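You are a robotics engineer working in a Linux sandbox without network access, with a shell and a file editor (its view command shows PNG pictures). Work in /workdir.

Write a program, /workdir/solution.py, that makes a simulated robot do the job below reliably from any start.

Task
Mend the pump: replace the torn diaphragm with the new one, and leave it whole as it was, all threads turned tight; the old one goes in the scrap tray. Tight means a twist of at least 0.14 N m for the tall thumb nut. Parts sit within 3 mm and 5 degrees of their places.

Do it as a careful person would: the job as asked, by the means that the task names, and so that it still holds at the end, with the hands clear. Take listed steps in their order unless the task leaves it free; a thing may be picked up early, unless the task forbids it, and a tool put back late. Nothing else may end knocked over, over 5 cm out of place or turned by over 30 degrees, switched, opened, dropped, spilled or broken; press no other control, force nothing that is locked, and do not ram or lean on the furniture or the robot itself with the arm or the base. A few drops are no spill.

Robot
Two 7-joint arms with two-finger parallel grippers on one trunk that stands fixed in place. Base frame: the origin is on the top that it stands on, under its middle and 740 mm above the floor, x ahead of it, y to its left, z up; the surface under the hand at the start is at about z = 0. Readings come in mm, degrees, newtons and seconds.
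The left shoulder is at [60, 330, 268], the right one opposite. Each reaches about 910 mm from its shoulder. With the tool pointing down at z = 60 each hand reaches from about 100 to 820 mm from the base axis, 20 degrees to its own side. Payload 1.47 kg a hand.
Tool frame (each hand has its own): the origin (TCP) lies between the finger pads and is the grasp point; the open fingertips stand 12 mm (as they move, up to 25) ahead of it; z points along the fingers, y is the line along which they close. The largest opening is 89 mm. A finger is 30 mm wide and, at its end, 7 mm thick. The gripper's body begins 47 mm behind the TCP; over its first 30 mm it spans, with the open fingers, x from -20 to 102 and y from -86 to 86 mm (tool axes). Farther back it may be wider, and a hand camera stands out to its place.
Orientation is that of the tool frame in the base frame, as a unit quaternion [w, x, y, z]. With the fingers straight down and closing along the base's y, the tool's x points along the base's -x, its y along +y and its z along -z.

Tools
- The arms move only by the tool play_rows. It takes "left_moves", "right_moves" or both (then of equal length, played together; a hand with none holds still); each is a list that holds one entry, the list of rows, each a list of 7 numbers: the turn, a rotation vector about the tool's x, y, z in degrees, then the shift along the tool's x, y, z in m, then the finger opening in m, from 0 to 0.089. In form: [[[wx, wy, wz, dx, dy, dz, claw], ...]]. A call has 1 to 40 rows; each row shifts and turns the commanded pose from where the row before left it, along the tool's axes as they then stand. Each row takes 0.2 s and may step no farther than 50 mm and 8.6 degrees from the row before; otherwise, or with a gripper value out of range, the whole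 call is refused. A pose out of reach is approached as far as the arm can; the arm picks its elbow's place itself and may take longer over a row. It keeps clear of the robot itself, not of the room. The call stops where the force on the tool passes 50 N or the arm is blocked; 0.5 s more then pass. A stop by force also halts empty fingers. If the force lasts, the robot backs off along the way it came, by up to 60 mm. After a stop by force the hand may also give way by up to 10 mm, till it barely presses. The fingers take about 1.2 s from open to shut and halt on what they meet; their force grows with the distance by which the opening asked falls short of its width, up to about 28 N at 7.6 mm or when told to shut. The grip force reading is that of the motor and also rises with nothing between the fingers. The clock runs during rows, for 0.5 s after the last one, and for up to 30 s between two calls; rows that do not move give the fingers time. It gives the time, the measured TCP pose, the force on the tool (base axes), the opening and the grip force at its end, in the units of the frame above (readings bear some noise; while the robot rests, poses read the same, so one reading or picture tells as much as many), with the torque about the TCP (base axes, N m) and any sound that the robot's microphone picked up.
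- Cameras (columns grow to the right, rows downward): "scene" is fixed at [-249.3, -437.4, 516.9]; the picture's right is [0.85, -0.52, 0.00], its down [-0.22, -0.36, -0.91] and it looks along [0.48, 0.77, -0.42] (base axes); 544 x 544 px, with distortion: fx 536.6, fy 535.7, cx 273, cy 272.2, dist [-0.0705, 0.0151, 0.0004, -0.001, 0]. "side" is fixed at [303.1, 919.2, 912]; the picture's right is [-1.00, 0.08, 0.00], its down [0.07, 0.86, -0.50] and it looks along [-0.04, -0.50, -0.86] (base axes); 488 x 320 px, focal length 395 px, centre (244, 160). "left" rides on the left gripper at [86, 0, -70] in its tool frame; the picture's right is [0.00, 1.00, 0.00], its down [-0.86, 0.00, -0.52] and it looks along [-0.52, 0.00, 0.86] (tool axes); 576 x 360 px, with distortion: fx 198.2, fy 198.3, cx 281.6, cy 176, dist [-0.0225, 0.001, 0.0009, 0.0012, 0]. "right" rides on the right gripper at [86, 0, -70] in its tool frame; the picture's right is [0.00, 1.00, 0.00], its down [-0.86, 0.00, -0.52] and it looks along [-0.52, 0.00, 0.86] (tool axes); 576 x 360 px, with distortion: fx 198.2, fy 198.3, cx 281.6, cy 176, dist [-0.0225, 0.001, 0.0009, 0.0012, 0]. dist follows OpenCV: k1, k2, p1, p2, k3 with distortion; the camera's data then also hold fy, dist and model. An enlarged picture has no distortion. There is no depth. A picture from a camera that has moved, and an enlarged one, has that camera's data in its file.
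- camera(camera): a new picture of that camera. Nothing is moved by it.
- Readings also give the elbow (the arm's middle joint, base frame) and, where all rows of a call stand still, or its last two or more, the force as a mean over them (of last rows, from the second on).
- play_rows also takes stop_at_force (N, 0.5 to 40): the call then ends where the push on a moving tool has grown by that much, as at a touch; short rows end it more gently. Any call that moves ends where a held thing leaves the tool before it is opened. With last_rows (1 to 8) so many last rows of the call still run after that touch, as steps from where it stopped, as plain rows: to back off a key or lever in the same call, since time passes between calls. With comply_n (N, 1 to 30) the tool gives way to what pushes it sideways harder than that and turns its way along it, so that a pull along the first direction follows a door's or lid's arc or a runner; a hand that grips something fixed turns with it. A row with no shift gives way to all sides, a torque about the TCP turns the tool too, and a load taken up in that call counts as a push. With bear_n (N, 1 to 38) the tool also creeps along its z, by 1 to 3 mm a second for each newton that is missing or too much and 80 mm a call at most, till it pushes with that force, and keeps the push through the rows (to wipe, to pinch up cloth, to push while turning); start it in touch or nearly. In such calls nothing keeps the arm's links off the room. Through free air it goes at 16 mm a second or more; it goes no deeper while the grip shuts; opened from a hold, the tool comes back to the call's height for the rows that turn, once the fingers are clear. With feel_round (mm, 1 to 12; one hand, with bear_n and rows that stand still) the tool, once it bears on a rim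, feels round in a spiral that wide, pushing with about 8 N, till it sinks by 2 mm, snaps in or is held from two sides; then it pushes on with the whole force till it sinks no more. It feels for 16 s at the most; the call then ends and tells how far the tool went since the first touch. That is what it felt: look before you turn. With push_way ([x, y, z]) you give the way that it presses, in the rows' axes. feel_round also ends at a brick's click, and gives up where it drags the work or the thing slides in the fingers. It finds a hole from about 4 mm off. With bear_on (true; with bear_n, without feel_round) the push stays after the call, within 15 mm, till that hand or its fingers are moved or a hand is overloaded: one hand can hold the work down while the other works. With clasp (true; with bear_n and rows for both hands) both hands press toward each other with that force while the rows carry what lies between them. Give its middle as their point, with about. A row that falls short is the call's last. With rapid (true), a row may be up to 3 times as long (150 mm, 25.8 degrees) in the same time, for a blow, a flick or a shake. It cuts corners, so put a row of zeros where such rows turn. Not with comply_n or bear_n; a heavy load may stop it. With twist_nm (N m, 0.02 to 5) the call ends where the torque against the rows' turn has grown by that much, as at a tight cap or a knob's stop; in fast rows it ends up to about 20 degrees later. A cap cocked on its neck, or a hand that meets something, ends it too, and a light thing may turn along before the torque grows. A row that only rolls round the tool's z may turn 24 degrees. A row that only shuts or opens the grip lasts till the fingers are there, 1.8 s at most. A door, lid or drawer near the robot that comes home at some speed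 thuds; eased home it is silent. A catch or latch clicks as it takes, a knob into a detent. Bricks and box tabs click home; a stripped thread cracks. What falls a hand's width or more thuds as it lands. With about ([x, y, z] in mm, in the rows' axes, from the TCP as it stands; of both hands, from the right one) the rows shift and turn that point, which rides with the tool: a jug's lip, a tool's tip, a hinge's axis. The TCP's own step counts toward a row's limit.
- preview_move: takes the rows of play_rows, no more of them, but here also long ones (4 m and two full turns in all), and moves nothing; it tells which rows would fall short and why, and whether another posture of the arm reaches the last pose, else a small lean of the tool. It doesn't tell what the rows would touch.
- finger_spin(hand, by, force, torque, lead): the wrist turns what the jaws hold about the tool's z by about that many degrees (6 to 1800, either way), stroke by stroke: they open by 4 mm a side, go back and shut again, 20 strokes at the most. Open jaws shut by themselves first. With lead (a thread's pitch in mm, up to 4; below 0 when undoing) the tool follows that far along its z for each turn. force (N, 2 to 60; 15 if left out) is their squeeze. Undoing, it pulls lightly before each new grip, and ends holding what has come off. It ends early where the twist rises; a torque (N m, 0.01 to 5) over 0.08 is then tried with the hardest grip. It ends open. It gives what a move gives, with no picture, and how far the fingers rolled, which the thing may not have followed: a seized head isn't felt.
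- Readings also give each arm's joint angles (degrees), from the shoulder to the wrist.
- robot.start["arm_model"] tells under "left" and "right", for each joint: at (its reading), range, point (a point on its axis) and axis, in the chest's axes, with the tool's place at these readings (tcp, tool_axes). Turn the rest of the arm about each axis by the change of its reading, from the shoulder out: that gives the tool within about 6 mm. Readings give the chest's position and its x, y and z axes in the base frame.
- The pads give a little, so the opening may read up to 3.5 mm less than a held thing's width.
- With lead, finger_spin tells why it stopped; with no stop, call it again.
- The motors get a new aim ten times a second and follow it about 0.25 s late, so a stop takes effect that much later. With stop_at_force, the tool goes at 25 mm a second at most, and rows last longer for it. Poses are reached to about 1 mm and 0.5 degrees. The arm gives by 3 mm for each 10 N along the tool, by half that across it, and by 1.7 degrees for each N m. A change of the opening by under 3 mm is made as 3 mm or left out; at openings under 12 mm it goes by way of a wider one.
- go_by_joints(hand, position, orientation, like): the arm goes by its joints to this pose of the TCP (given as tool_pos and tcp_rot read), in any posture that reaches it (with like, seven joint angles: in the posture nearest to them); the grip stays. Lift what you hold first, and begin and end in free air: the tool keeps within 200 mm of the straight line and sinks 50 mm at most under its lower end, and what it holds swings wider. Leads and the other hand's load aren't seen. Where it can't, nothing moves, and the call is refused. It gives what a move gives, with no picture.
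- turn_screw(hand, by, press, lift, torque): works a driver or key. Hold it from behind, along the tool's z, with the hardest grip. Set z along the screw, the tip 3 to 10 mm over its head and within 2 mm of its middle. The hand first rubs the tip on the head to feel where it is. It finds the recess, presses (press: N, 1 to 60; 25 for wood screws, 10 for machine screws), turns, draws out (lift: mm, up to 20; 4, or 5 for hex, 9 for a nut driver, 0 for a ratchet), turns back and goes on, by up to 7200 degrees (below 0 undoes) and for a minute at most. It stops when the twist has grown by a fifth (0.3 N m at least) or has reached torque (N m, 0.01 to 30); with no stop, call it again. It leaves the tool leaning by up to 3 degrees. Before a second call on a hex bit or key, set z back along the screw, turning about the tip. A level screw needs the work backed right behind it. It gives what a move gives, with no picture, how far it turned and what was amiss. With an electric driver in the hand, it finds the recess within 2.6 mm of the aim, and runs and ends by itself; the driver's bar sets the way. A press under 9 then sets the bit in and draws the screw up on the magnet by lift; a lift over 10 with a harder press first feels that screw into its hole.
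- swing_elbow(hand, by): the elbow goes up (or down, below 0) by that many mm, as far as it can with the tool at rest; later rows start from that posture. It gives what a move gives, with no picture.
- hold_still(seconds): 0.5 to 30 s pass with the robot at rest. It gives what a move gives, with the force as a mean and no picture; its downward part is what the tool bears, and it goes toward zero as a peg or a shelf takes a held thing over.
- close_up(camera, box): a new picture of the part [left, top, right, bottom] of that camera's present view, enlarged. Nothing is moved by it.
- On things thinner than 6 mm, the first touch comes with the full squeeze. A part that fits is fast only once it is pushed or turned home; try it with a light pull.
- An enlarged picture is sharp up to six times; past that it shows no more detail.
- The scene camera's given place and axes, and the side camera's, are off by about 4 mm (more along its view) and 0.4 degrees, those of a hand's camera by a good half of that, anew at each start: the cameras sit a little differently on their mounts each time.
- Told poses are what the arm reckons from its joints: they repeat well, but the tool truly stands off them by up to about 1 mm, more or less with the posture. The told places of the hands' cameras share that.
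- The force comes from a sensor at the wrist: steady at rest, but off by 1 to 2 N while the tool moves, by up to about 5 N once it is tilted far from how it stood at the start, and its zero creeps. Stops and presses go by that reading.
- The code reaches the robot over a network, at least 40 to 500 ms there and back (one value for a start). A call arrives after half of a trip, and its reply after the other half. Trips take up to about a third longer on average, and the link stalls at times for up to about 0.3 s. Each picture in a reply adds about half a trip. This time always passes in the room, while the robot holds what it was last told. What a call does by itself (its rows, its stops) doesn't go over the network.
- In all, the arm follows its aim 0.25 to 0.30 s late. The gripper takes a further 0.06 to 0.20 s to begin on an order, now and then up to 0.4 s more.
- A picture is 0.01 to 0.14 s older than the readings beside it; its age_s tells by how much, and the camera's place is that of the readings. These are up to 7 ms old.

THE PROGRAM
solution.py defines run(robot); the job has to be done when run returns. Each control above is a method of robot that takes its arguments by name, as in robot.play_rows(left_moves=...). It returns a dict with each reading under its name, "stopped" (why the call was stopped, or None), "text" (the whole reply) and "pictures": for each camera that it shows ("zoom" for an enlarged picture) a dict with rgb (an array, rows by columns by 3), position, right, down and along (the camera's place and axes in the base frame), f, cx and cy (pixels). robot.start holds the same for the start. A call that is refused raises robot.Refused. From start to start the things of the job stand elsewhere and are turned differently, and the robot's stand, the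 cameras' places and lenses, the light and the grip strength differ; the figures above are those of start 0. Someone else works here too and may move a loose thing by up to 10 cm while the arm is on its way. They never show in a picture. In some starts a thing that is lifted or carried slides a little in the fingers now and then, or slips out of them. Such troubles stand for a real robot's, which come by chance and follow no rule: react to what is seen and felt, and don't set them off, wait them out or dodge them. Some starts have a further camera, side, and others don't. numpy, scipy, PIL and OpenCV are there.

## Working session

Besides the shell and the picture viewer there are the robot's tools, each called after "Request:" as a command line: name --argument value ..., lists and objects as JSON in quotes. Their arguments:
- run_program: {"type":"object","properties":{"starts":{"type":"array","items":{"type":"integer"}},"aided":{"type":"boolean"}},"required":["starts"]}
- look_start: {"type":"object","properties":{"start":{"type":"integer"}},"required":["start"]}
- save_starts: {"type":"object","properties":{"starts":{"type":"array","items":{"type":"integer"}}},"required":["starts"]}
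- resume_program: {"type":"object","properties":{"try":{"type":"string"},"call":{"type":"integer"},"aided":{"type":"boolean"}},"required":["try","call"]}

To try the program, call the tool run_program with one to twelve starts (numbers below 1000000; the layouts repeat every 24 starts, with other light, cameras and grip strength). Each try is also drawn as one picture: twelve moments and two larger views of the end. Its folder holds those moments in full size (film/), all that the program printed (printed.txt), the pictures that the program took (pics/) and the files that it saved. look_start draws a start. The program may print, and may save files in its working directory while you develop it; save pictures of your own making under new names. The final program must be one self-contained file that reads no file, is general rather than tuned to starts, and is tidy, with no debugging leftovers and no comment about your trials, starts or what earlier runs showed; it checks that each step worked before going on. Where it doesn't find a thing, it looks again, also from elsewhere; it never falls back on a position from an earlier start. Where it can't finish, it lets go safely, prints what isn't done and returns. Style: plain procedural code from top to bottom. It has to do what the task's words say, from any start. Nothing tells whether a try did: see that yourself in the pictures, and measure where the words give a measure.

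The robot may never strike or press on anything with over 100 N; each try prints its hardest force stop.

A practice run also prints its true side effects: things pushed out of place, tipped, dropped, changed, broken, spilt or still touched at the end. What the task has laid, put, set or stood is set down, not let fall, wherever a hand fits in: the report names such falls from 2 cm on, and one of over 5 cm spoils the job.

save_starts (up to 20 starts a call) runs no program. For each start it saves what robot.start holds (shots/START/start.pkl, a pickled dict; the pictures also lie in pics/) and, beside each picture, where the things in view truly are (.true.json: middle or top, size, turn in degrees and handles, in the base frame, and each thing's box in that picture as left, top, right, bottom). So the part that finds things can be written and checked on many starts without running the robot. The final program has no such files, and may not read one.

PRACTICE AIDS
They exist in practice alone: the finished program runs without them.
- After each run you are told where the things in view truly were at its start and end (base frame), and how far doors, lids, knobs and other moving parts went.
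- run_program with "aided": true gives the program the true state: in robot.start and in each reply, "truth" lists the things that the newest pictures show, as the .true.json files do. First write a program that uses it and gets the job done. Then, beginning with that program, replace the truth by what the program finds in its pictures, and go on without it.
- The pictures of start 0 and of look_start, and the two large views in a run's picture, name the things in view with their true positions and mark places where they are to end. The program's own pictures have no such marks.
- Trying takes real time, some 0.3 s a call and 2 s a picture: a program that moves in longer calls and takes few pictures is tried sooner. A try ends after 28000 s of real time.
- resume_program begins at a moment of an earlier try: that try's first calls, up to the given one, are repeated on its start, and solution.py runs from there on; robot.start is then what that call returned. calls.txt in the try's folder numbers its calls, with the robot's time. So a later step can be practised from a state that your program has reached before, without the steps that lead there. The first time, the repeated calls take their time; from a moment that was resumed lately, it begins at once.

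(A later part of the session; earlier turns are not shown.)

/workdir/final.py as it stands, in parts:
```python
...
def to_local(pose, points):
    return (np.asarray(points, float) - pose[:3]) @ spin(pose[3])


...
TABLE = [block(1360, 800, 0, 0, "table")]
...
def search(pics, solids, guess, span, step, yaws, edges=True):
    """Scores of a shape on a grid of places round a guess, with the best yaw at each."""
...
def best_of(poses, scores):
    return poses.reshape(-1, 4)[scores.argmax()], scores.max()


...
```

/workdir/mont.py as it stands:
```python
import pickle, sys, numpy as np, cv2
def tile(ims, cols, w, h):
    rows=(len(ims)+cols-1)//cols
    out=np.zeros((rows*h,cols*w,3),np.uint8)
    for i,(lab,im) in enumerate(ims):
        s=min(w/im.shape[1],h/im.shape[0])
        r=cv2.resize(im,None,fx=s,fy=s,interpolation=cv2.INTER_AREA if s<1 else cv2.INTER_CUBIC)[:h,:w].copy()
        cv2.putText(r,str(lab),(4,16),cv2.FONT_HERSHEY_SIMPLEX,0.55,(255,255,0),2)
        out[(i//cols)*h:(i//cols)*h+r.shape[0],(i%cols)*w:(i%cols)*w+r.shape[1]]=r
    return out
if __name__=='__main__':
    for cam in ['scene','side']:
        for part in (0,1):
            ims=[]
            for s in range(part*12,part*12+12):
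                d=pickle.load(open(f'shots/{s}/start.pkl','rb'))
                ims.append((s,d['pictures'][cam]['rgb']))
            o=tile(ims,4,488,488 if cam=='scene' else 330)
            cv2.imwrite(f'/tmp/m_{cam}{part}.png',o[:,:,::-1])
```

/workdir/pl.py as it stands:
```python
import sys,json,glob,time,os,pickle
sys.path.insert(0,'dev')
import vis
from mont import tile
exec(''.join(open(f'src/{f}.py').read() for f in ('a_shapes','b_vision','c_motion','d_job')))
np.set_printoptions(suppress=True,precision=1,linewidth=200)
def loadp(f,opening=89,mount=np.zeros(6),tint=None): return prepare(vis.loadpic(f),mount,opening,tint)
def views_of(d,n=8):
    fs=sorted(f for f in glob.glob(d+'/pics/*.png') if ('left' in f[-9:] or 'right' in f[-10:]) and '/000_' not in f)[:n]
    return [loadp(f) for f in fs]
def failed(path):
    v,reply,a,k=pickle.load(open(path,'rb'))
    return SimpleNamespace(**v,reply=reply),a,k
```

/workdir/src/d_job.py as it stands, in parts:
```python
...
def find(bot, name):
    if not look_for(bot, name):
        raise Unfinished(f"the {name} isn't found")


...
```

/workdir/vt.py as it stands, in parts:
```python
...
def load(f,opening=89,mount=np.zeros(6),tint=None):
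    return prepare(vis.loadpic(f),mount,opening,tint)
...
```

```bash
cd /workdir && cat > drops.py <<'E'
import sys,re,glob,ast
run=sys.argv[1]
for d in sorted(glob.glob(f'runs/{run}_start*')):
    if len(sys.argv)>2 and d.split('start')[1] not in sys.argv[2:]: continue
    L=open(d+'/log.txt').read().splitlines()
    print('==',d.split('_')[1], open(d+'/printed.txt').read()[:70].strip())
    want=None
    for l in L:
        t=l.split()[0]
        if ' LOST ' in l:
            m=re.search(r'LOST (.*?) \[(.*)\]',l); want=m[1]; print(' ',t,'LOST',want,[round(float(x)) for x in m[2].split()],end=' ')
            key='tall thum' if 'nut' in want else want[:9]; got=False
        elif want and 'TRUTH' in l and not got:
            tr=[x for x in ast.literal_eval(l[l.find('TRUTH')+6:]) if x[0]==key]
            if tr: print('=>',[( [round(v) for v in x[1]],x[3]) for x in tr][:2],end=' '); got=True
        elif want and re.search(r'(pick_up -> True|INJECT)',l): print('| picked at',t); want=None
        if re.search(r'STOP.*(passed|blocked|over)',l): print('\n   ',re.sub(' +',' ',l)[:170])
    if want: print()
E
python3 drops.py 023
```

```text
== start1024 Stopped: the first nut isn't found. Not done: fit the first nut
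  199.9 LOST first nut [119, -105, 213] => [([121, -105, 160], 0), ([165, -57, 154], 0)] | picked at 271.4
  577.1 LOST torn diaphragm [316, -291, 91] => [([308, -258, 7], 0)] | picked at 596.4
  640.4 LOST new diaphragm [167, 92, 116] => [([160, 133, 25], 0)] | picked at 655.3
  762.0 LOST first nut [120, -104, 214] => [([145, -112, 151], 76)] | picked at 1738.7
  1879.3 LOST third nut [135, 27, 55] => [([137, 28, 13], 0)] | picked at 1914.0
== start1025 Stopped: the new diaphragm doesn't go into its place. Not done: fit th
  447.7 LOST torn diaphragm [224, 219, 201] => [([224, 219, 107], 0)] | picked at 463.1
  507.3 LOST new diaphragm [38, 147, 115] => [([58, 107, 7], 180)] 
== start1026 Stopped: the hand can't get at the third nut. Not done: fit the third
  853.5 LOST first nut [218, 216, 214] => [([219, 215, 160], 0)] | picked at 915.4
  1031.5 LOST second nut [203, 280, 216] => [([107, 428, 10], 76)] | picked at 1101.7
  1123.4 LOST second nut [200, 122, 171] => [([194, 117, 13], 180)] | picked at 1156.0
  1345.7 LOST third nut [280, 150, 217] => [([293, 100, 13], 180)] 
== start1027 Stopped: the hand can't get at the first nut. Not done: fit the first
  431.2 LOST third nut [125, -1, 47] => [([134, -5, 10], 76)] | picked at 470.2
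  507.3 LOST valve plate [81, -2, 215] => [([94, -103, 14], 0)] | picked at 541.8
  544.5 LOST torn diaphragm [89, 132, 151] => [([90, 131, 107], 0)] | picked at 564.0
  758.4 LOST first nut [120, 108, 215] => [([188, -11, 10], 80)] | picked at 800.6
  804.4 LOST second nut [-104, 95, 56] => [([-107, 95, 13], 0)] | picked at 821.9
  826.9 LOST second nut [-64, 153, 183] => [([-17, 135, 13], 180)] | picked at 846.1
== start1028 Stopped: the valve plate isn't found. Not done: take off the valve pla
  199.8 LOST first nut [241, 134, 120] | picked at 307.5
  528.2 LOST third nut [327, 388, 215] | picked at 546.1
  552.8 LOST pump head [427, 383, 164] | picked at 569.1
  573.3 LOST valve plate [207, 149, 214] => [([249, 118, 20], 159)] 
     788.5 STOP row 2 (left hand): the force on the tool passed its limit at 67 N (the readings [479.9 717.2 212.9] F [ 0.2 -1.2 0.6] T 0.06 w 3.5

== start1029 Stopped: the hand can't get at the first nut. Not done: fit the first
  243.4 LOST first nut [166, -48, 230] => [([132, -158, 10], 76)] | picked at 347.2
  351.0 LOST second nut [182, -62, 212] => [([182, -61, 160], 0)] | picked at 419.9
  862.7 LOST third nut [117, -34, 214] => [([111, -58, 151], 76)] 
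    1031.6 STOP row 7 (right hand): the force on the tool passed its limit at 50 N (the reading [ 157.6 -846.8 221.5] F [ 0.5 -0.8 0.4] T 0.02 w 0.0

    1033.5 STOP row 5 (right hand): the force on the tool passed its limit at 50 N (the reading [ 142.8 -848.6 218.4] F [ 0.6 -0.3 -0.2] T 0.01 w 0.0

    1035.2 STOP row 3 (right hand): the force on the tool passed its limit at 64 N (the reading [ 128. -850.3 218.3] F [-0.2 1.1 0.3] T -0.02 w 0.0

== start1030 Stopped: the new diaphragm isn't found. Not done: fit the new diaphrag
  195.7 LOST first nut [182, 180, 203] => [([181, 179, 160], 0)] | picked at 266.1
  270.4 LOST first nut [156, 71, 213] => [([175, 100, 10], 76)] | picked at 492.9
  767.3 LOST valve plate [155, 207, 212] => [([155, 207, 119], 0)] | picked at 796.2
  883.0 LOST new diaphragm [69, 147, 204] 
    1006.6 STOP row 13 (left hand): the force on the tool passed its limit at 50 N (the reading [ 431.4 -157.5 215.2] F [ 0.3 0.1 -0.2] T 0.04 w 1.0

== start1031 Stopped: the hand can't get at the new diaphragm. Not done: fit the ne
  182.0 LOST first nut [209, 340, 215] => [([208, 337, 160], 0)] | picked at 293.6
  598.8 LOST third nut [271, 471, 189] => [([286, 423, 15], 111)] | picked at 774.0
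  878.3 LOST new diaphragm [231, 262, 82] => [([228, 261, 16], 18)] 
== start1032 Stopped: the hand can't get at the third nut. Not done: fit the third
  211.2 LOST first nut [309, 486, 173] => [([369, 508, 13], 180)] | picked at 321.7
  430.3 LOST third nut [271, 287, 112] => [([356, 290, 10], 76)] | picked at 465.1
  493.8 LOST valve plate [260, 378, 187] => [([260, 379, 119], 0)] | picked at 528.5
  564.6 LOST torn diaphragm [383, 600, 90] => [([392, 594, 11], 0)] | picked at 583.0
  671.4 LOST valve plate [280, 267, 248] => [([274, 279, 18], 5)] | picked at 743.0
  803.6 LOST pump head [461, 455, 77] => [([503, 475, 18], 0)] | picked at 819.5
  824.3 LOST pump head [465, 455, 164] => [([450, 453, 18], 0)] | picked at 840.1
  889.5 LOST first nut [238, -12, 55] | picked at 906.8
== start1033 Stopped: there is no place to put the second nut. Not done: fit the se
  321.1 LOST second nut [360, 35, 48] => [([339, 38, 10], 76)] | picked at 489.4
  523.4 LOST pump head [431, -84, 77] => [([429, -83, 18], 0)] | picked at 538.9
  542.4 LOST valve plate [216, 72, 196] => [([214, 72, 119], 0)] | picked at 559.7
  563.7 LOST valve plate [215, 72, 214] => [([215, 73, 119], 0)] | picked at 597.0
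  684.2 LOST new diaphragm [216, 73, 202] => [([215, 72, 107], 0)] | picked at 704.0
  765.5 LOST new diaphragm [132, -12, 61] => [([130, -23, 7], 0)] | picked at 799.4
== start1034 The pump is mended and the torn diaphragm lies in the scrap tray.
  502.7 LOST third nut [345, 163, 112] => [([358, 154, 10], 76)] | picked at 520.1
  738.0 LOST first nut [289, 228, 141] => [([364, 263, 10], 76)] | picked at 769.6
  1030.2 LOST third nut [368, 148, 58] => [([356, 163, 10], 76)] | picked at 1046.5
== start1035 Stopped: the hand can't get at the valve plate. Not done: fit the valv
  332.5 LOST second nut [220, 143, 213] => [([154, -81, 10], 76)] | picked at 591.4
  630.5 LOST pump head [322, 326, 77] => [([324, 320, 18], 0)] | picked at 654.5
  658.4 LOST valve plate [137, 202, 195] => [([136, 201, 119], 0)] | picked at 690.0
  702.8 LOST valve plate [298, 354, 127] => [([265, 312, 28], 19)] | picked at 728.1
```

```bash
cd /workdir && ls runs | sed 's/_start.*//' | uniq -c | tr '\n' ' '; echo; for f in runs/0{1[0-9],20,22}_start*/log.txt; do [ -f $f ] && awk -v f=$f '/lower .* 5 ->/{g=$1} /LOST|held thing left/{ if ($1!=last) {print f, $1, "since lower", $1-g, $0; last=$1} }' $f; done | sed 's/runs.//; s/.log.txt//; s/  */ /g' | cut -c1-170 | sed 's/(left hand): the held thing left the tool; the commanded pose is now the//'
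```

```text
      1 003       1 004       1 005       6 006       1 007       1 008       1 009       2 010      12 011      12 012      12 013      12 014       2 015      12 016       1 017       1 018       6 019      12 020       1 021      12 022      12 023 
010_start4 turn since lower 0 turn 2 t=730.0 p=[299.5, 332.8, 179.7] yaw=24.2 tilt=[ 0.41 -0.26] F=[-0.1, 0.1, 0.4] T=[-0.03, 0.01, 0.03] w=0.0 g=22.6 stopped in row 5 (l
011_start108 gbj since lower 0 gbj t=99.1 p=[402.7, 321.7, 258.9] yaw=73.1 tilt=[-0.16 0.02] F=[0.1, 2.1, -0.7] T=[-0.2, 0.02, 0.0] w=0.0 g=22.5 q=[-27.7, -28.9, 24.7, 13
011_start108 over since lower 0 over spot t 99.1 z 258.9 w 0.0 ([-95.0, 8.0, -105.0], 0) stopped (left hand): the held thing left the tool; the commanded pose 
011_start108 LOST since lower 0 LOST ['heard: thud', 'stopped  measured one']
011_start108 up since lower 0 up t 213.9 z 160.4 w 0.0 ([2.0, -16.0, -147.0], 100) stopped in row 5 (left hand): the held thing left the tool; the comman
011_start108 LOST since lower 0 LOST ["left joints allow a turn about the tool's z of: [160.0, -180.0]", 'stopped in row 5 (left hand): the held thing left the tool; the 
011_start124 up since lower 0 up t 352.7 z 203.9 w 0.0 ([20.0, 4.0, -194.0], 76) stopped in row 6 (left hand): the held thing left the tool; the comman
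011_start124 LOST since lower 0 LOST ["left joints allow a turn about the tool's z of: [170.0, -170.0]", 'heard: thud', 'stopped in row 6 (left hand): the held thing left
011_start132 up since lower 0 up t 263.4 z 224.8 w 0.0 ([-19.0, 50.0, -212.0], 180) stopped in row 7 (left hand): the held thing left the tool; the comman
011_start132 LOST since lower 0 LOST ["left joints allow a turn about the tool's z of: [170.0, -170.0]", 'heard: thud', 'stopped in row 7 (left hand): the held thing left
011_start36 up since lower 0 up t 183.9 z 240.3 w 0.0 ([-43.0, -6.0, -224.0], 168) stopped in row 7 (left hand): the held thing left the tool; the comman
011_start36 LOST since lower 0 LOST ["left joints allow a turn about the tool's z of: [170.0, -170.0]", 'heard: thud', 'stopped in row 7 (left hand): the held thing left 
011_start36 up since lower 0 up t 274.6 z 239.6 w 0.0 ([0.0, -0.0, -80.0], 0) stopped in row 3 (left hand): the held thing left the tool; the comman
011_start36 LOST since lower 0 LOST ["left joints allow a turn about the tool's z of: [360.0, -160.0]", 'stopped in row 3 (left hand): the held thing left the tool; the c
011_start4 gbj since lower 0 gbj t=146.2 p=[510.3, 430.5, 240.3] yaw=9.9 tilt=[-0.23 -0.02] F=[0.1, -0.1, 0.2] T=[0.01, 0.01, 0.02] w=0.0 g=21.7 q=[-10.9, -1.8, -1.6, 117
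011_start4 over since lower 0 over spot t 146.2 z 240.3 w 0.0 ([-212.0, -98.0, -86.0], 0) stopped (left hand): the held thing left the tool; the commanded pose 
011_start4 LOST since lower 0 LOST ['heard: thud, thud', 'stopped  measured one']
011_start4 up since lower 0 up t 311.4 z 240.0 w 0.0 ([1.0, 0.0, -227.0], 1) stopped in row 7 (left hand): the held thing left the tool; the comman
011_start4 LOST since lower 0 LOST ["left joints allow a turn about the tool's z of: [160.0, -180.0]", 'heard: thud', 'stopped in row 7 (left hand): the held thing left t
011_start76 down since lower 0 down t 178.0 z 107.7 w 0.0 ([-2.0, -18.0, -98.0], 76) stopped in row 6 (left hand): the held thing left the tool; the comman
011_start76 LOST since lower 0 LOST ["left joints allow a turn about the tool's z of: [170.0, -180.0]", 'heard: thud', 'stopped in row 6 (left hand): the held thing left 
011_start76 lift since lower 0 lift t=274.2 p=[298.2, 333.1, 209.9] yaw=100.7 tilt=[ 0.02 -0.16] F=[0.0, -0.4, 0.1] T=[0.06, 0.01, -0.01] w=0.0 g=22.7 stopped in row 5 (l
011_start76 LOST since lower 0 LOST ["left joints allow a turn about the tool's z of: [360.0, -160.0]"]
016_start0 365.2 since lower 3.5 365.2 STOP row 5  [259.9 379.5 215.9] F [-0.6 0.6 -0.6] T -0.02 w
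016_start1 353.9 since lower 3.1 353.9 STOP row 5  [214.9 72.2 215.8] F [ 0.1 0. -0.5] T 0.0 w 0.0
020_start1 164.9 since lower 3.3 164.9 LOST first nut [281. -31.7 195.6]
020_start12 453.2 since lower 8.3 453.2 LOST torn diaphragm [425.8 408.6 118.2]
020_start8 534.2 since lower 3.4 534.2 LOST pump head [ 94.9 74.4 216.4]
020_start9 343.2 since lower 2.9 343.2 LOST third nut [267.4 192.4 194.8]
022_start12 415.6 since lower 3.4 415.6 LOST pump head [330.5 299.8 215.8]
022_start12 565.4 since lower 3.2 565.4 LOST valve plate [235.4 155.1 71.8]
022_start5 513.4 since lower 10.6 513.4 LOST torn diaphragm [ 299.5 -406.4 90.6]
022_start5 613.5 since lower 6.6 613.5 LOST valve plate [ -22.8 -140.2 193. ]
```

```bash
cd /workdir && grep -h TURNED runs/023_*/log.txt | awk '{print $3, $5}' | sort -n | awk '{printf "%s/%s ", $1, $2}'; echo; grep -H SHORT runs/023_*/log.txt | cut -c1-330 | head; grep -H STRAIGHT runs/023_*/log.txt | sed 's/runs.023_//; s/.log.txt//' | tr -s ' ' | awk '{s=$0; gsub(/[\[\]]/," ",s); n=split(s,a," "); j3=a[n-4]+0; if (j3>25||j3<-25) print}' | cut -c1-100 | awk '{c[$1]++; if (c[$1]<4) print}'
```

```text
-6.18/0.7 -6.18/0.9 -6.16/1.4 -6.15/0.8 -6.15/1.0 -6.13/1.2 -6.11/0.9 -6.11/1.0 -6.1/1.4 -6.09/1.3 -6.08/0.6 -6.08/0.7 2.67/0.7 2.67/1.1 2.67/1.2 2.67/3.0 2.67/3.4 2.8/1.0 6.64/1.0 6.67/0.7 6.67/0.8 6.67/0.8 6.67/0.9 6.67/0.9 6.67/0.9 6.67/0.9 6.67/0.9 6.67/0.9 6.67/1.0 6.67/1.0 6.67/1.0 6.67/1.0 6.67/1.0 6.67/1.1 6.67/1.1 6.67/1.1 6.67/1.1 6.67/1.2 6.67/1.2 6.67/1.2 6.67/1.3 6.67/1.3 6.67/1.3 6.67/1.4 6.67/1.4 6.67/1.6 6.67/1.7 6.67/1.9 6.67/3.4 6.84/0.9 6.84/1.0 6.84/1.0 6.84/1.2 6.84/1.2 
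runs/023_start1028/log.txt: 787.1        SHORT [480.2 717.9 213.3] time: 787.1 left_tool_pos: [480.2, 717.9, 213.3] left_tcp_rot: [-0.018, 0.878, 0.479, 0.025] left_ft_force: [-19.3, -38.5, -4.9] left_torque: [3.06, -1.56, -0.97] left_gripper_width: 0.0 left_grasp_fo
runs/023_start1028/log.txt: 792.1    SHORT [387.2 361.4 222.1] time: 792.1 left_tool_pos: [387.2, 361.4, 222.1] left_tcp_rot: [0.01, 0.991, 0.132, -0.007] left_ft_force: [-0.1, -0.2, 0.0] left_torque: [0.01, -0.02, 0.02] left_gripper_width: 0.0 left_grasp_force: 
runs/023_start1029/log.txt:1041.4      SHORT [ 127.5 -839.4  211.6] time: 1041.4 left_tool_pos: [175.2, 233.8, 540.1] left_tcp_rot: [0.0, 0.676, 0.737, 0.0] left_ft_force: [0.2, -0.2, -0.1] left_mean force: [0.2, -0.24, -0.03] left_torque: [0.04, 0.06, 0.02] left_grip
runs/023_start1029/log.txt:1045.7    SHORT [ 275.2 -519.6  228. ] time: 1045.7 left_tool_pos: [175.2, 233.7, 540.1] left_tcp_rot: [-0.001, 0.676, 0.737, 0.001] left_ft_force: [0.2, -0.3, 0.0] left_torque: [0.06, 0.06, 0.03] left_gripper_width: 88.9 left_grasp_force:
runs/023_start1030/log.txt:1012.8        SHORT [365.2 216.8 223.1] time: 1012.8 left_tool_pos: [365.2, 216.8, 223.1] left_tcp_rot: [-0.001, 0.984, 0.179, -0.005] left_ft_force: [0.2, -0.2, 0.2] left_torque: [0.02, 0.04, 0.03] left_gripper_width: 0.0 left_grasp_force:
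runs/023_start1030/log.txt:1034.8        SHORT [545.7 -35.7 217.4] time: 1034.8 left_tool_pos: [545.7, -35.7, 217.4] left_tcp_rot: [-0.005, 0.985, -0.171, 0.0] left_ft_force: [0.3, -0.1, 0.3] left_torque: [0.0, 0.06, 0.03] left_gripper_width: 0.0 left_grasp_force: 0.
start1024: 948.9 STRAIGHT 87 -> [ 34. -24. 88. 116. 26. 67. -109.]
start1024: 972.3 STRAIGHT 123 -> [-22. -61. 106. 55. 57. 94. -94.]
start1024: 981.3 STRAIGHT 91 -> [ 27. -46. 94. 133. 56. 59. -111.]
start1024:1005.0 STRAIGHT 94 -> [ 27. -45. 94. 133. 55. 58. -111.]
start1024:1012.9 STRAIGHT 94 -> [ 27. -45. 94. 133. 55. 58. -111.]
start1024:1019.8 STRAIGHT 94 -> [ 27. -48. 93. 133. 58. 61. -112.]
start1024:1028.1 STRAIGHT 93 -> [ 27. -52. 92. 132. 61. 64. -114.]
start1024:1036.2 STRAIGHT 92 -> [ 27. -52. 92. 132. 60. 64. -114.]
start1024:1043.9 STRAIGHT 92 -> [ 27. -52. 92. 132. 60. 64. -114.]
start1024:1052.1 STRAIGHT 92 -> [ 27. -52. 92. 132. 60. 64. -114.]
start1024:1058.5 STRAIGHT 92 -> [ 27. -42. 95. 134. 52. 56. -109.]
start1024:1065.2 STRAIGHT 95 -> [ 27. -41. 95. 134. 52. 56. -109.]
start1024:1071.5 STRAIGHT 95 -> [ 27. -41. 95. 134. 52. 56. -109.]
start1024:1078.4 STRAIGHT 95 -> [ 27. -41. 95. 134. 52. 56. -109.]
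start1024:1085.2 STRAIGHT 95 -> [ 27. -41. 95. 134. 52. 56. -109.]
start1024:1091.7 STRAIGHT 95 -> [ 27. -41. 95. 134. 52. 56. -109.]
start1024:1098.3 STRAIGHT 95 -> [ 27. -41. 95. 134. 52. 56. -109.]
start1024:1104.3 STRAIGHT 95 -> [ 27. -41. 95. 134. 52. 56. -109.]
start1024:1110.6 STRAIGHT 95 -> [ 27. -41. 95. 134. 52. 56. -109.]
start1024:1116.9 STRAIGHT 95 -> [ 27. -41. 95. 134. 52. 56. -109.]
start1024:1123.0 STRAIGHT 95 -> [ 27. -41. 95. 134. 52. 56. -109.]
start1024:1129.3 STRAIGHT 95 -> [ 27. -41. 95. 134. 52. 56. -109.]
start1024:1135.6 STRAIGHT 95 -> [ 27. -41. 95. 134. 52. 56. -109.]
start1024:1141.6 STRAIGHT 95 -> [ 27. -41. 95. 134. 52. 56. -109.]
start1024:1147.9 STRAIGHT 95 -> [ 27. -41. 95. 134. 52. 56. -109.]
start1024:1154.1 STRAIGHT 95 -> [ 27. -41. 95. 134. 52. 56. -109.]
start1024:1160.3 STRAIGHT 95 -> [ 27. -41. 95. 134. 52. 56. -109.]
start1024:1166.7 STRAIGHT 95 -> [ 27. -41. 95. 134. 52. 56. -109.]
start1024:1172.8 STRAIGHT 95 -> [ 27. -41. 95. 134. 52. 56. -109.]
start1024:1178.9 STRAIGHT 95 -> [ 27. -41. 95. 134. 52. 56. -109.]
start1024:1184.9 STRAIGHT 95 -> [ 27. -41. 95. 134. 52. 56. -109.]
start1024:1191.2 STRAIGHT 95 -> [ 27. -41. 95. 134. 52. 56. -109.]
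start1024:1197.3 STRAIGHT 95 -> [ 27. -41. 95. 134. 52. 56. -109.]
start1024:1203.6 STRAIGHT 95 -> [ 27. -41. 95. 134. 52. 56. -109.]
start1024:1209.9 STRAIGHT 95 -> [ 27. -41. 95. 134. 52. 56. -109.]
start1024:1216.4 STRAIGHT 95 -> [ 27. -41. 95. 134. 52. 56. -109.]
start1024:1222.6 STRAIGHT 95 -> [ 27. -41. 95. 134. 52. 56. -109.]
start1024:1229.1 STRAIGHT 95 -> [ 27. -41. 95. 134. 52. 56. -109.]
start1024:1235.5 STRAIGHT 95 -> [ 27. -41. 95. 134. 52. 56. -109.]
start1024:1242.0 STRAIGHT 95 -> [ 27. -41. 95. 134. 52. 56. -109.]
start1024:1248.3 STRAIGHT 95 -> [ 27. -41. 95. 134. 52. 56. -109.]
start1024:1254.8 STRAIGHT 95 -> [ 27. -41. 95. 134. 52. 56. -109.]
start1024:1261.2 STRAIGHT 95 -> [ 27. -41. 95. 134. 52. 56. -109.]
start1024:1267.5 STRAIGHT 95 -> [ 27. -41. 95. 134. 52. 56. -109.]
start1024:1273.7 STRAIGHT 95 -> [ 27. -41. 95. 134. 52. 56. -109.]
start1024:1280.5 STRAIGHT 95 -> [ 27. -41. 95. 134. 52. 56. -109.]
start1024:1286.9 STRAIGHT 95 -> [ 27. -41. 95. 134. 52. 56. -109.]
start1024:1293.5 STRAIGHT 95 -> [ 27. -41. 95. 134. 52. 56. -109.]
start1024:1299.7 STRAIGHT 95 -> [ 27. -41. 95. 134. 52. 56. -109.]
start1024:1306.0 STRAIGHT 95 -> [ 27. -41. 95. 134. 52. 56. -109.]
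start1024:1312.4 STRAIGHT 95 -> [ 27. -41. 95. 134. 52. 56. -109.]
start1024:1319.0 STRAIGHT 95 -> [ 27. -41. 95. 134. 52. 56. -109.]
start1024:1325.4 STRAIGHT 95 -> [ 27. -41. 95. 134. 52. 56. -109.]
start1024:1331.9 STRAIGHT 95 -> [ 27. -41. 95. 134. 52. 56. -109.]
start1024:1338.4 STRAIGHT 95 -> [ 27. -41. 95. 134. 52. 56. -109.]
start1024:1344.8 STRAIGHT 95 -> [ 27. -41. 95. 134. 52. 56. -109.]
start1024:1351.4 STRAIGHT 95 -> [ 27. -41. 95. 134. 52. 56. -109.]
start1024:1357.7 STRAIGHT 95 -> [ 27. -41. 95. 134. 52. 56. -109.]
start1024:1364.4 STRAIGHT 95 -> [ 27. -41. 95. 134. 52. 56. -109.]
start1024:1370.8 STRAIGHT 95 -> [ 27. -41. 95. 134. 52. 56. -109.]
start1024:1377.4 STRAIGHT 95 -> [ 27. -41. 95. 134. 52. 56. -109.]
start1024:1383.9 STRAIGHT 95 -> [ 27. -41. 95. 134. 52. 56. -109.]
start1024:1390.3 STRAIGHT 95 -> [ 27. -41. 95. 134. 52. 56. -109.]
start1024:1396.8 STRAIGHT 95 -> [ 27. -41. 95. 134. 52. 56. -109.]
start1024:1403.2 STRAIGHT 95 -> [ 27. -41. 95. 134. 52. 56. -109.]
start1024:1409.4 STRAIGHT 95 -> [ 27. -41. 95. 134. 52. 56. -109.]
start1024:1415.5 STRAIGHT 95 -> [ 27. -41. 95. 134. 52. 56. -109.]
start1024:1421.9 STRAIGHT 95 -> [ 27. -41. 95. 134. 52. 56. -109.]
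start1024:1427.9 STRAIGHT 95 -> [ 27. -41. 95. 134. 52. 56. -109.]
start1024:1434.3 STRAIGHT 95 -> [ 27. -41. 95. 134. 52. 56. -109.]
start1024:1440.6 STRAIGHT 95 -> [ 27. -41. 95. 134. 52. 56. -109.]
start1024:1446.9 STRAIGHT 95 -> [ 27. -41. 95. 134. 52. 56. -109.]
start1024:1453.1 STRAIGHT 95 -> [ 27. -41. 95. 134. 52. 56. -109.]
start1024:1459.6 STRAIGHT 95 -> [ 27. -41. 95. 134. 52. 56. -109.]
start1024:1465.6 STRAIGHT 95 -> [ 27. -41. 95. 134. 52. 56. -109.]
start1024:1472.0 STRAIGHT 95 -> [ 27. -41. 95. 134. 52. 56. -109.]
start1024:1478.1 STRAIGHT 95 -> [ 27. -41. 95. 134. 52. 56. -109.]
start1024:1484.3 STRAIGHT 95 -> [ 27. -41. 95. 134. 52. 56. -109.]
start1024:1490.6 STRAIGHT 95 -> [ 27. -41. 95. 134. 52. 56. -109.]
start1024:1497.0 STRAIGHT 95 -> [ 27. -41. 95. 134. 52. 56. -109.]
start1024:1503.5 STRAIGHT 95 -> [ 27. -41. 95. 134. 52. 56. -109.]
start1024:1509.7 STRAIGHT 95 -> [ 27. -41. 95. 134. 52. 56. -109.]
start1024:1515.8 STRAIGHT 95 -> [ 27. -41. 95. 134. 52. 56. -109.]
start1024:1522.3 STRAIGHT 95 -> [ 27. -41. 95. 134. 52. 56. -109.]
start1024:1528.5 STRAIGHT 95 -> [ 27. -41. 95. 134. 52. 56. -109.]
start1024:1534.8 STRAIGHT 95 -> [ 27. -41. 95. 134. 52. 56. -109.]
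start1024:1541.3 STRAIGHT 95 -> [ 27. -41. 95. 134. 52. 56. -109.]
start1024:1547.7 STRAIGHT 95 -> [ 27. -41. 95. 134. 52. 56. -109.]
start1024:1554.0 STRAIGHT 95 -> [ 27. -41. 95. 134. 52. 56. -109.]
start1024:1560.6 STRAIGHT 95 -> [ 27. -41. 95. 134. 52. 56. -109.]
start1024:1567.5 STRAIGHT 95 -> [ 27. -41. 95. 134. 52. 56. -109.]
start1024:1574.0 STRAIGHT 95 -> [ 27. -41. 95. 134. 52. 56. -109.]
start1024:1580.4 STRAIGHT 95 -> [ 27. -41. 95. 134. 52. 56. -109.]
start1024:1586.9 STRAIGHT 95 -> [ 27. -41. 95. 134. 52. 56. -109.]
start1024:1593.2 STRAIGHT 95 -> [ 27. -41. 95. 134. 52. 56. -109.]
start1024:1599.4 STRAIGHT 95 -> [ 27. -41. 95. 134. 52. 56. -109.]
start1024:1605.9 STRAIGHT 95 -> [ 27. -41. 95. 134. 52. 56. -109.]
start1024:1612.3 STRAIGHT 95 -> [ 27. -41. 95. 134. 52. 56. -109.]
start1024:1618.8 STRAIGHT 95 -> [ 27. -41. 95. 134. 52. 56. -109.]
start1024:1625.2 STRAIGHT 95 -> [ 27. -41. 95. 134. 52. 56. -109.]
start1024:1631.6 STRAIGHT 95 -> [ 27. -41. 95. 134. 52. 56. -109.]
start1024:1638.1 STRAIGHT 95 -> [ 27. -41. 95. 134. 52. 56. -109.]
start1024:1644.5 STRAIGHT 95 -> [ 27. -41. 95. 134. 52. 56. -109.]
start1024:1651.1 STRAIGHT 95 -> [ 27. -41. 95. 134. 52. 56. -109.]
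start1024:1657.5 STRAIGHT 95 -> [ 27. -41. 95. 134. 52. 56. -109.]
start1024:1663.8 STRAIGHT 95 -> [ 27. -41. 95. 134. 52. 56. -109.]
start1024:1670.2 STRAIGHT 95 -> [ 27. -41. 95. 134. 52. 56. -109.]
start1024:1676.4 STRAIGHT 95 -> [ 27. -41. 95. 134. 52. 56. -109.]
start1024:1682.6 STRAIGHT 95 -> [ 27. -41. 95. 134. 52. 56. -109.]
start1024:1689.3 STRAIGHT 95 -> [ 27. -41. 95. 134. 52. 56. -109.]
start1024:1695.9 STRAIGHT 95 -> [ 27. -41. 95. 134. 52. 56. -109.]
start1024:1702.5 STRAIGHT 95 -> [ 27. -41. 95. 134. 52. 56. -109.]
start1024:1710.6 STRAIGHT 95 -> [ 27. -41. 95. 134. 52. 56. -109.]
start1024:1716.2 STRAIGHT 95 -> [ 27. -41. 95. 134. 52. 56. -109.]
start1024:2195.2 STRAIGHT 92 -> [ 35. -12. 92. 117. 13. 63. -99.]
start1024:2219.9 STRAIGHT 123 -> [-23. -60. 107. 55. 56. 94. -94.]
start1024:2228.8 STRAIGHT 91 -> [ 27. -44. 94. 133. 55. 58. -111.]
start1024:2236.7 STRAIGHT 94 -> [ 27. -45. 94. 133. 55. 58. -112.]
start1024:2244.6 STRAIGHT 94 -> [ 27. -45. 94. 133. 55. 58. -111.]
start1024:2252.7 STRAIGHT 94 -> [ 27. -45. 94. 133. 56. 59. -112.]
start1024:2259.4 STRAIGHT 94 -> [ 27. -48. 93. 133. 58. 61. -113.]
start1024:2267.6 STRAIGHT 93 -> [ 27. -52. 92. 132. 60. 64. -114.]
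start1024:2274.2 STRAIGHT 92 -> [ 27. -42. 95. 134. 53. 56. -110.]
start1024:2282.2 STRAIGHT 95 -> [ 27. -48. 93. 133. 58. 61. -113.]
start1024:2290.2 STRAIGHT 93 -> [ 28. -51. 92. 133. 60. 64. -114.]
start1024:2297.1 STRAIGHT 92 -> [ 27. -42. 95. 134. 53. 56. -110.]
start1024:2305.0 STRAIGHT 95 -> [ 28. -52. 92. 133. 61. 64. -114.]
start1024:2311.9 STRAIGHT 92 -> [ 27. -42. 95. 134. 53. 56. -110.]
start1024:2319.8 STRAIGHT 95 -> [ 28. -52. 92. 133. 61. 64. -114.]
start1024:2326.5 STRAIGHT 92 -> [ 27. -42. 95. 134. 53. 56. -109.]
start1024:2334.4 STRAIGHT 95 -> [ 28. -52. 92. 133. 61. 64. -114.]
start1024:2341.0 STRAIGHT 92 -> [ 27. -42. 95. 134. 53. 56. -110.]
start1024:2347.4 STRAIGHT 95 -> [ 27. -40. 95. 134. 51. 55. -108.]
start1024:2353.2 STRAIGHT 95 -> [ 27. -40. 95. 134. 51. 55. -108.]
start1024:2359.2 STRAIGHT 95 -> [ 27. -40. 95. 134. 51. 55. -108.]
start1024:2365.3 STRAIGHT 95 -> [ 27. -40. 95. 134. 51. 55. -108.]
start1024:2371.2 STRAIGHT 95 -> [ 27. -40. 95. 134. 51. 55. -108.]
start1024:2377.1 STRAIGHT 95 -> [ 27. -40. 95. 134. 51. 55. -108.]
start1024:2383.1 STRAIGHT 95 -> [ 27. -40. 95. 134. 51. 55. -108.]
start1024:2388.9 STRAIGHT 95 -> [ 27. -40. 95. 134. 51. 55. -108.]
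start1024:2395.0 STRAIGHT 95 -> [ 27. -40. 95. 134. 51. 55. -108.]
start1024:2400.9 STRAIGHT 95 -> [ 27. -40. 95. 134. 51. 55. -108.]
start1024:2406.9 STRAIGHT 95 -> [ 27. -40. 95. 134. 51. 55. -108.]
start1024:2413.0 STRAIGHT 95 -> [ 27. -40. 95. 134. 51. 55. -108.]
start1024:2418.8 STRAIGHT 95 -> [ 27. -40. 95. 134. 51. 55. -108.]
start1024:2424.7 STRAIGHT 95 -> [ 27. -40. 95. 134. 51. 55. -108.]
start1024:2430.4 STRAIGHT 95 -> [ 27. -40. 95. 134. 51. 55. -108.]
start1024:2436.5 STRAIGHT 95 -> [ 27. -40. 95. 134. 51. 55. -108.]
start1024:2442.2 STRAIGHT 95 -> [ 27. -40. 95. 134. 51. 55. -108.]
start1024:2448.2 STRAIGHT 95 -> [ 27. -40. 95. 134. 51. 55. -108.]
start1024:2454.1 STRAIGHT 95 -> [ 27. -40. 95. 134. 51. 55. -108.]
start1024:2460.4 STRAIGHT 95 -> [ 27. -40. 95. 134. 51. 55. -108.]
start1024:2466.3 STRAIGHT 95 -> [ 27. -40. 95. 134. 51. 55. -108.]
start1024:2472.3 STRAIGHT 95 -> [ 27. -40. 95. 134. 51. 55. -108.]
start1024:2478.4 STRAIGHT 95 -> [ 27. -40. 95. 134. 51. 55. -108.]
start1024:2484.6 STRAIGHT 95 -> [ 27. -40. 95. 134. 51. 55. -108.]
start1024:2490.5 STRAIGHT 95 -> [ 27. -40. 95. 134. 51. 55. -108.]
start1024:2496.6 STRAIGHT 95 -> [ 27. -40. 95. 134. 51. 55. -108.]
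start1024:2502.7 STRAIGHT 95 -> [ 27. -40. 95. 134. 51. 55. -108.]
start1024:2508.8 STRAIGHT 95 -> [ 27. -40. 95. 134. 51. 55. -108.]
start1024:2514.8 STRAIGHT 95 -> [ 27. -40. 95. 134. 51. 55. -108.]
start1024:2521.0 STRAIGHT 95 -> [ 27. -40. 95. 134. 51. 55. -108.]
start1024:2526.9 STRAIGHT 95 -> [ 27. -40. 95. 134. 51. 55. -108.]
start1024:2533.1 STRAIGHT 95 -> [ 27. -40. 95. 134. 51. 55. -108.]
start1024:2539.0 STRAIGHT 95 -> [ 27. -40. 95. 134. 51. 55. -108.]
start1024:2545.1 STRAIGHT 95 -> [ 27. -40. 95. 134. 51. 55. -108.]
start1024:2551.2 STRAIGHT 95 -> [ 27. -40. 95. 134. 51. 55. -108.]
start1024:2557.5 STRAIGHT 95 -> [ 27. -40. 95. 134. 51. 55. -108.]
start1024:2563.6 STRAIGHT 95 -> [ 27. -40. 95. 134. 51. 55. -108.]
start1024:2569.7 STRAIGHT 95 -> [ 27. -40. 95. 134. 51. 55. -108.]
start1024:2575.9 STRAIGHT 95 -> [ 27. -40. 95. 134. 51. 55. -108.]
start1024:2581.9 STRAIGHT 95 -> [ 27. -40. 95. 134. 51. 55. -108.]
start1024:2588.1 STRAIGHT 95 -> [ 27. -40. 95. 134. 51. 55. -108.]
start1024:2594.2 STRAIGHT 95 -> [ 27. -40. 95. 134. 51. 55. -108.]
start1024:2600.4 STRAIGHT 95 -> [ 27. -40. 95. 134. 51. 55. -108.]
start1024:2606.9 STRAIGHT 95 -> [ 27. -40. 95. 134. 51. 55. -108.]
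start1024:2613.2 STRAIGHT 95 -> [ 27. -40. 95. 134. 51. 55. -108.]
start1024:2619.5 STRAIGHT 95 -> [ 27. -40. 95. 134. 51. 55. -108.]
start1024:2625.8 STRAIGHT 95 -> [ 27. -40. 95. 134. 51. 55. -108.]
start1024:2632.2 STRAIGHT 95 -> [ 27. -40. 95. 134. 51. 55. -108.]
start1024:2638.8 STRAIGHT 95 -> [ 27. -40. 95. 134. 51. 55. -108.]
start1024:2644.9 STRAIGHT 95 -> [ 27. -40. 95. 134. 51. 55. -108.]
start1024:2650.9 STRAIGHT 95 -> [ 27. -40. 95. 134. 51. 55. -108.]
start1024:2657.1 STRAIGHT 95 -> [ 27. -40. 95. 134. 51. 55. -108.]
start1024:2663.2 STRAIGHT 95 -> [ 27. -40. 95. 134. 51. 55. -108.]
start1024:2669.3 STRAIGHT 95 -> [ 27. -40. 95. 134. 51. 55. -108.]
start1024:2675.4 STRAIGHT 95 -> [ 27. -40. 95. 134. 51. 55. -108.]
start1024:2681.6 STRAIGHT 95 -> [ 27. -40. 95. 134. 51. 55. -108.]
start1024:2687.6 STRAIGHT 95 -> [ 27. -40. 95. 134. 51. 55. -108.]
start1024:2693.9 STRAIGHT 95 -> [ 27. -40. 95. 134. 51. 55. -108.]
start1024:2699.9 STRAIGHT 95 -> [ 27. -40. 95. 134. 51. 55. -108.]
start1024:2706.2 STRAIGHT 95 -> [ 27. -40. 95. 134. 51. 55. -108.]
start1024:2712.2 STRAIGHT 95 -> [ 27. -40. 95. 134. 51. 55. -108.]
start1024:2718.4 STRAIGHT 95 -> [ 27. -40. 95. 134. 51. 55. -108.]
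start1024:2724.7 STRAIGHT 95 -> [ 27. -40. 95. 134. 51. 55. -108.]
start1024:2731.1 STRAIGHT 95 -> [ 27. -40. 95. 134. 51. 55. -108.]
start1024:2737.6 STRAIGHT 95 -> [ 27. -40. 95. 134. 51. 55. -108.]
start1024:2743.9 STRAIGHT 95 -> [ 27. -40. 95. 134. 51. 55. -108.]
start1024:2750.2 STRAIGHT 95 -> [ 27. -40. 95. 134. 51. 55. -108.]
start1024:2756.7 STRAIGHT 95 -> [ 27. -40. 95. 134. 51. 55. -108.]
start1024:2762.9 STRAIGHT 95 -> [ 27. -40. 95. 134. 51. 55. -108.]
start1024:2769.4 STRAIGHT 95 -> [ 27. -40. 95. 134. 51. 55. -108.]
start1024:2775.9 STRAIGHT 95 -> [ 27. -40. 95. 134. 51. 55. -108.]
start1024:2782.3 STRAIGHT 95 -> [ 27. -40. 95. 134. 51. 55. -108.]
start1024:2788.5 STRAIGHT 95 -> [ 27. -40. 95. 134. 51. 55. -108.]
start1024:2795.0 STRAIGHT 95 -> [ 27. -40. 95. 134. 51. 55. -108.]
start1024:2801.6 STRAIGHT 95 -> [ 27. -40. 95. 134. 51. 55. -108.]
start1024:2808.1 STRAIGHT 95 -> [ 27. -40. 95. 134. 51. 55. -108.]
start1024:2814.5 STRAIGHT 95 -> [ 27. -40. 95. 134. 51. 55. -108.]
start1024:2821.2 STRAIGHT 95 -> [ 27. -40. 95. 134. 51. 55. -108.]
start1024:2827.5 STRAIGHT 95 -> [ 27. -40. 95. 134. 51. 55. -108.]
start1024:2833.7 STRAIGHT 95 -> [ 27. -40. 95. 134. 51. 55. -108.]
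start1024:2840.2 STRAIGHT 95 -> [ 27. -40. 95. 134. 51. 55. -108.]
start1024:2846.6 STRAIGHT 95 -> [ 27. -40. 95. 134. 51. 55. -108.]
start1024:2852.8 STRAIGHT 95 -> [ 27. -40. 95. 134. 51. 55. -108.]
start1024:2859.5 STRAIGHT 95 -> [ 27. -40. 95. 134. 51. 55. -108.]
start1024:2865.7 STRAIGHT 95 -> [ 27. -40. 95. 134. 51. 55. -108.]
start1024:2872.3 STRAIGHT 95 -> [ 27. -40. 95. 134. 51. 55. -108.]
start1024:2878.7 STRAIGHT 95 -> [ 27. -40. 95. 134. 51. 55. -108.]
start1024:2885.3 STRAIGHT 95 -> [ 27. -40. 95. 134. 51. 55. -108.]
start1024:2892.0 STRAIGHT 95 -> [ 27. -40. 95. 134. 51. 55. -108.]
start1024:2898.4 STRAIGHT 95 -> [ 27. -40. 95. 134. 51. 55. -108.]
start1024:2905.0 STRAIGHT 95 -> [ 27. -40. 95. 134. 51. 55. -108.]
start1024:2911.3 STRAIGHT 95 -> [ 27. -40. 95. 134. 51. 55. -108.]
start1024:2917.6 STRAIGHT 95 -> [ 27. -40. 95. 134. 51. 55. -108.]
start1024:2924.5 STRAIGHT 95 -> [ 27. -40. 95. 134. 51. 55. -108.]
start1024:2931.2 STRAIGHT 95 -> [ 27. -40. 95. 134. 51. 55. -108.]
start1024:2938.0 STRAIGHT 95 -> [ 27. -40. 95. 134. 51. 55. -108.]
start1024:2944.4 STRAIGHT 95 -> [ 27. -40. 95. 134. 51. 55. -108.]
start1027: 90.3 STRAIGHT 29 -> [110. 1. 29. 121. -1. 58. 99.]
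```

```bash
cd /workdir && cat > /tmp/m.py <<'E'
exec(open('/workdir/pl.py').read())
ims=[]
for s in (1028,1029,1030):
    d=f'runs/023_start{s}'
    m=pickle.load(open(d+'/meta.pkl','rb'))
    for n in ('scene','side'):
        f=f'{d}/pics/000_{n}.png'
        if os.path.exists(f): ims.append(cv2.resize(cv2.imread(f),(480,400)))
        else: ims.append(np.zeros((400,480,3),np.uint8))
    views=views_of(d)
    t,_=best_of(*search(views, TABLE, np.array([50, 0, 0, 0]), 500, 10, np.arange(0, 180, 1.5)))
    p={1028:[480,717,0],1029:[157,-847,0],1030:[431,-157,0]}[s]
    print(s,t,to_local(t,p),{k:to_local(t,v[:3])[:2].round() for k,v in m[20]['at'].items() if k in('pump','tray','leaflet','board')}, 'origin',to_local(t,[0,0,0]))
cv2.imwrite('/tmp/a.png',np.vstack([np.hstack(ims[0::2]),np.hstack(ims[1::2])]))
E
python3 /tmp/m.py
```

```text
1028 [280. 110.   0.  45.] [570.6 287.8   0. ] {'pump': array([ 60., 158.]), 'tray': array([343., 294.]), 'board': array([-421.,  322.]), 'leaflet': array([ -65., -144.])} origin [-275.8  120.2    0. ]
1029 [ -10. -220.    0.   90.] [-627. -167.    0.] {'pump': array([ 157., -152.]), 'tray': array([-390., -200.]), 'board': array([ 406., -266.])} origin [220. -10.   0.]
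1030 [360.  170.    0.   46.5] [-188.3 -276.6    0. ] {'pump': array([-114.,  174.]), 'tray': array([332., 302.]), 'board': array([-383.,  322.]), 'leaflet': array([ -19., -114.])} origin [-371.1  144.1    0. ]
```

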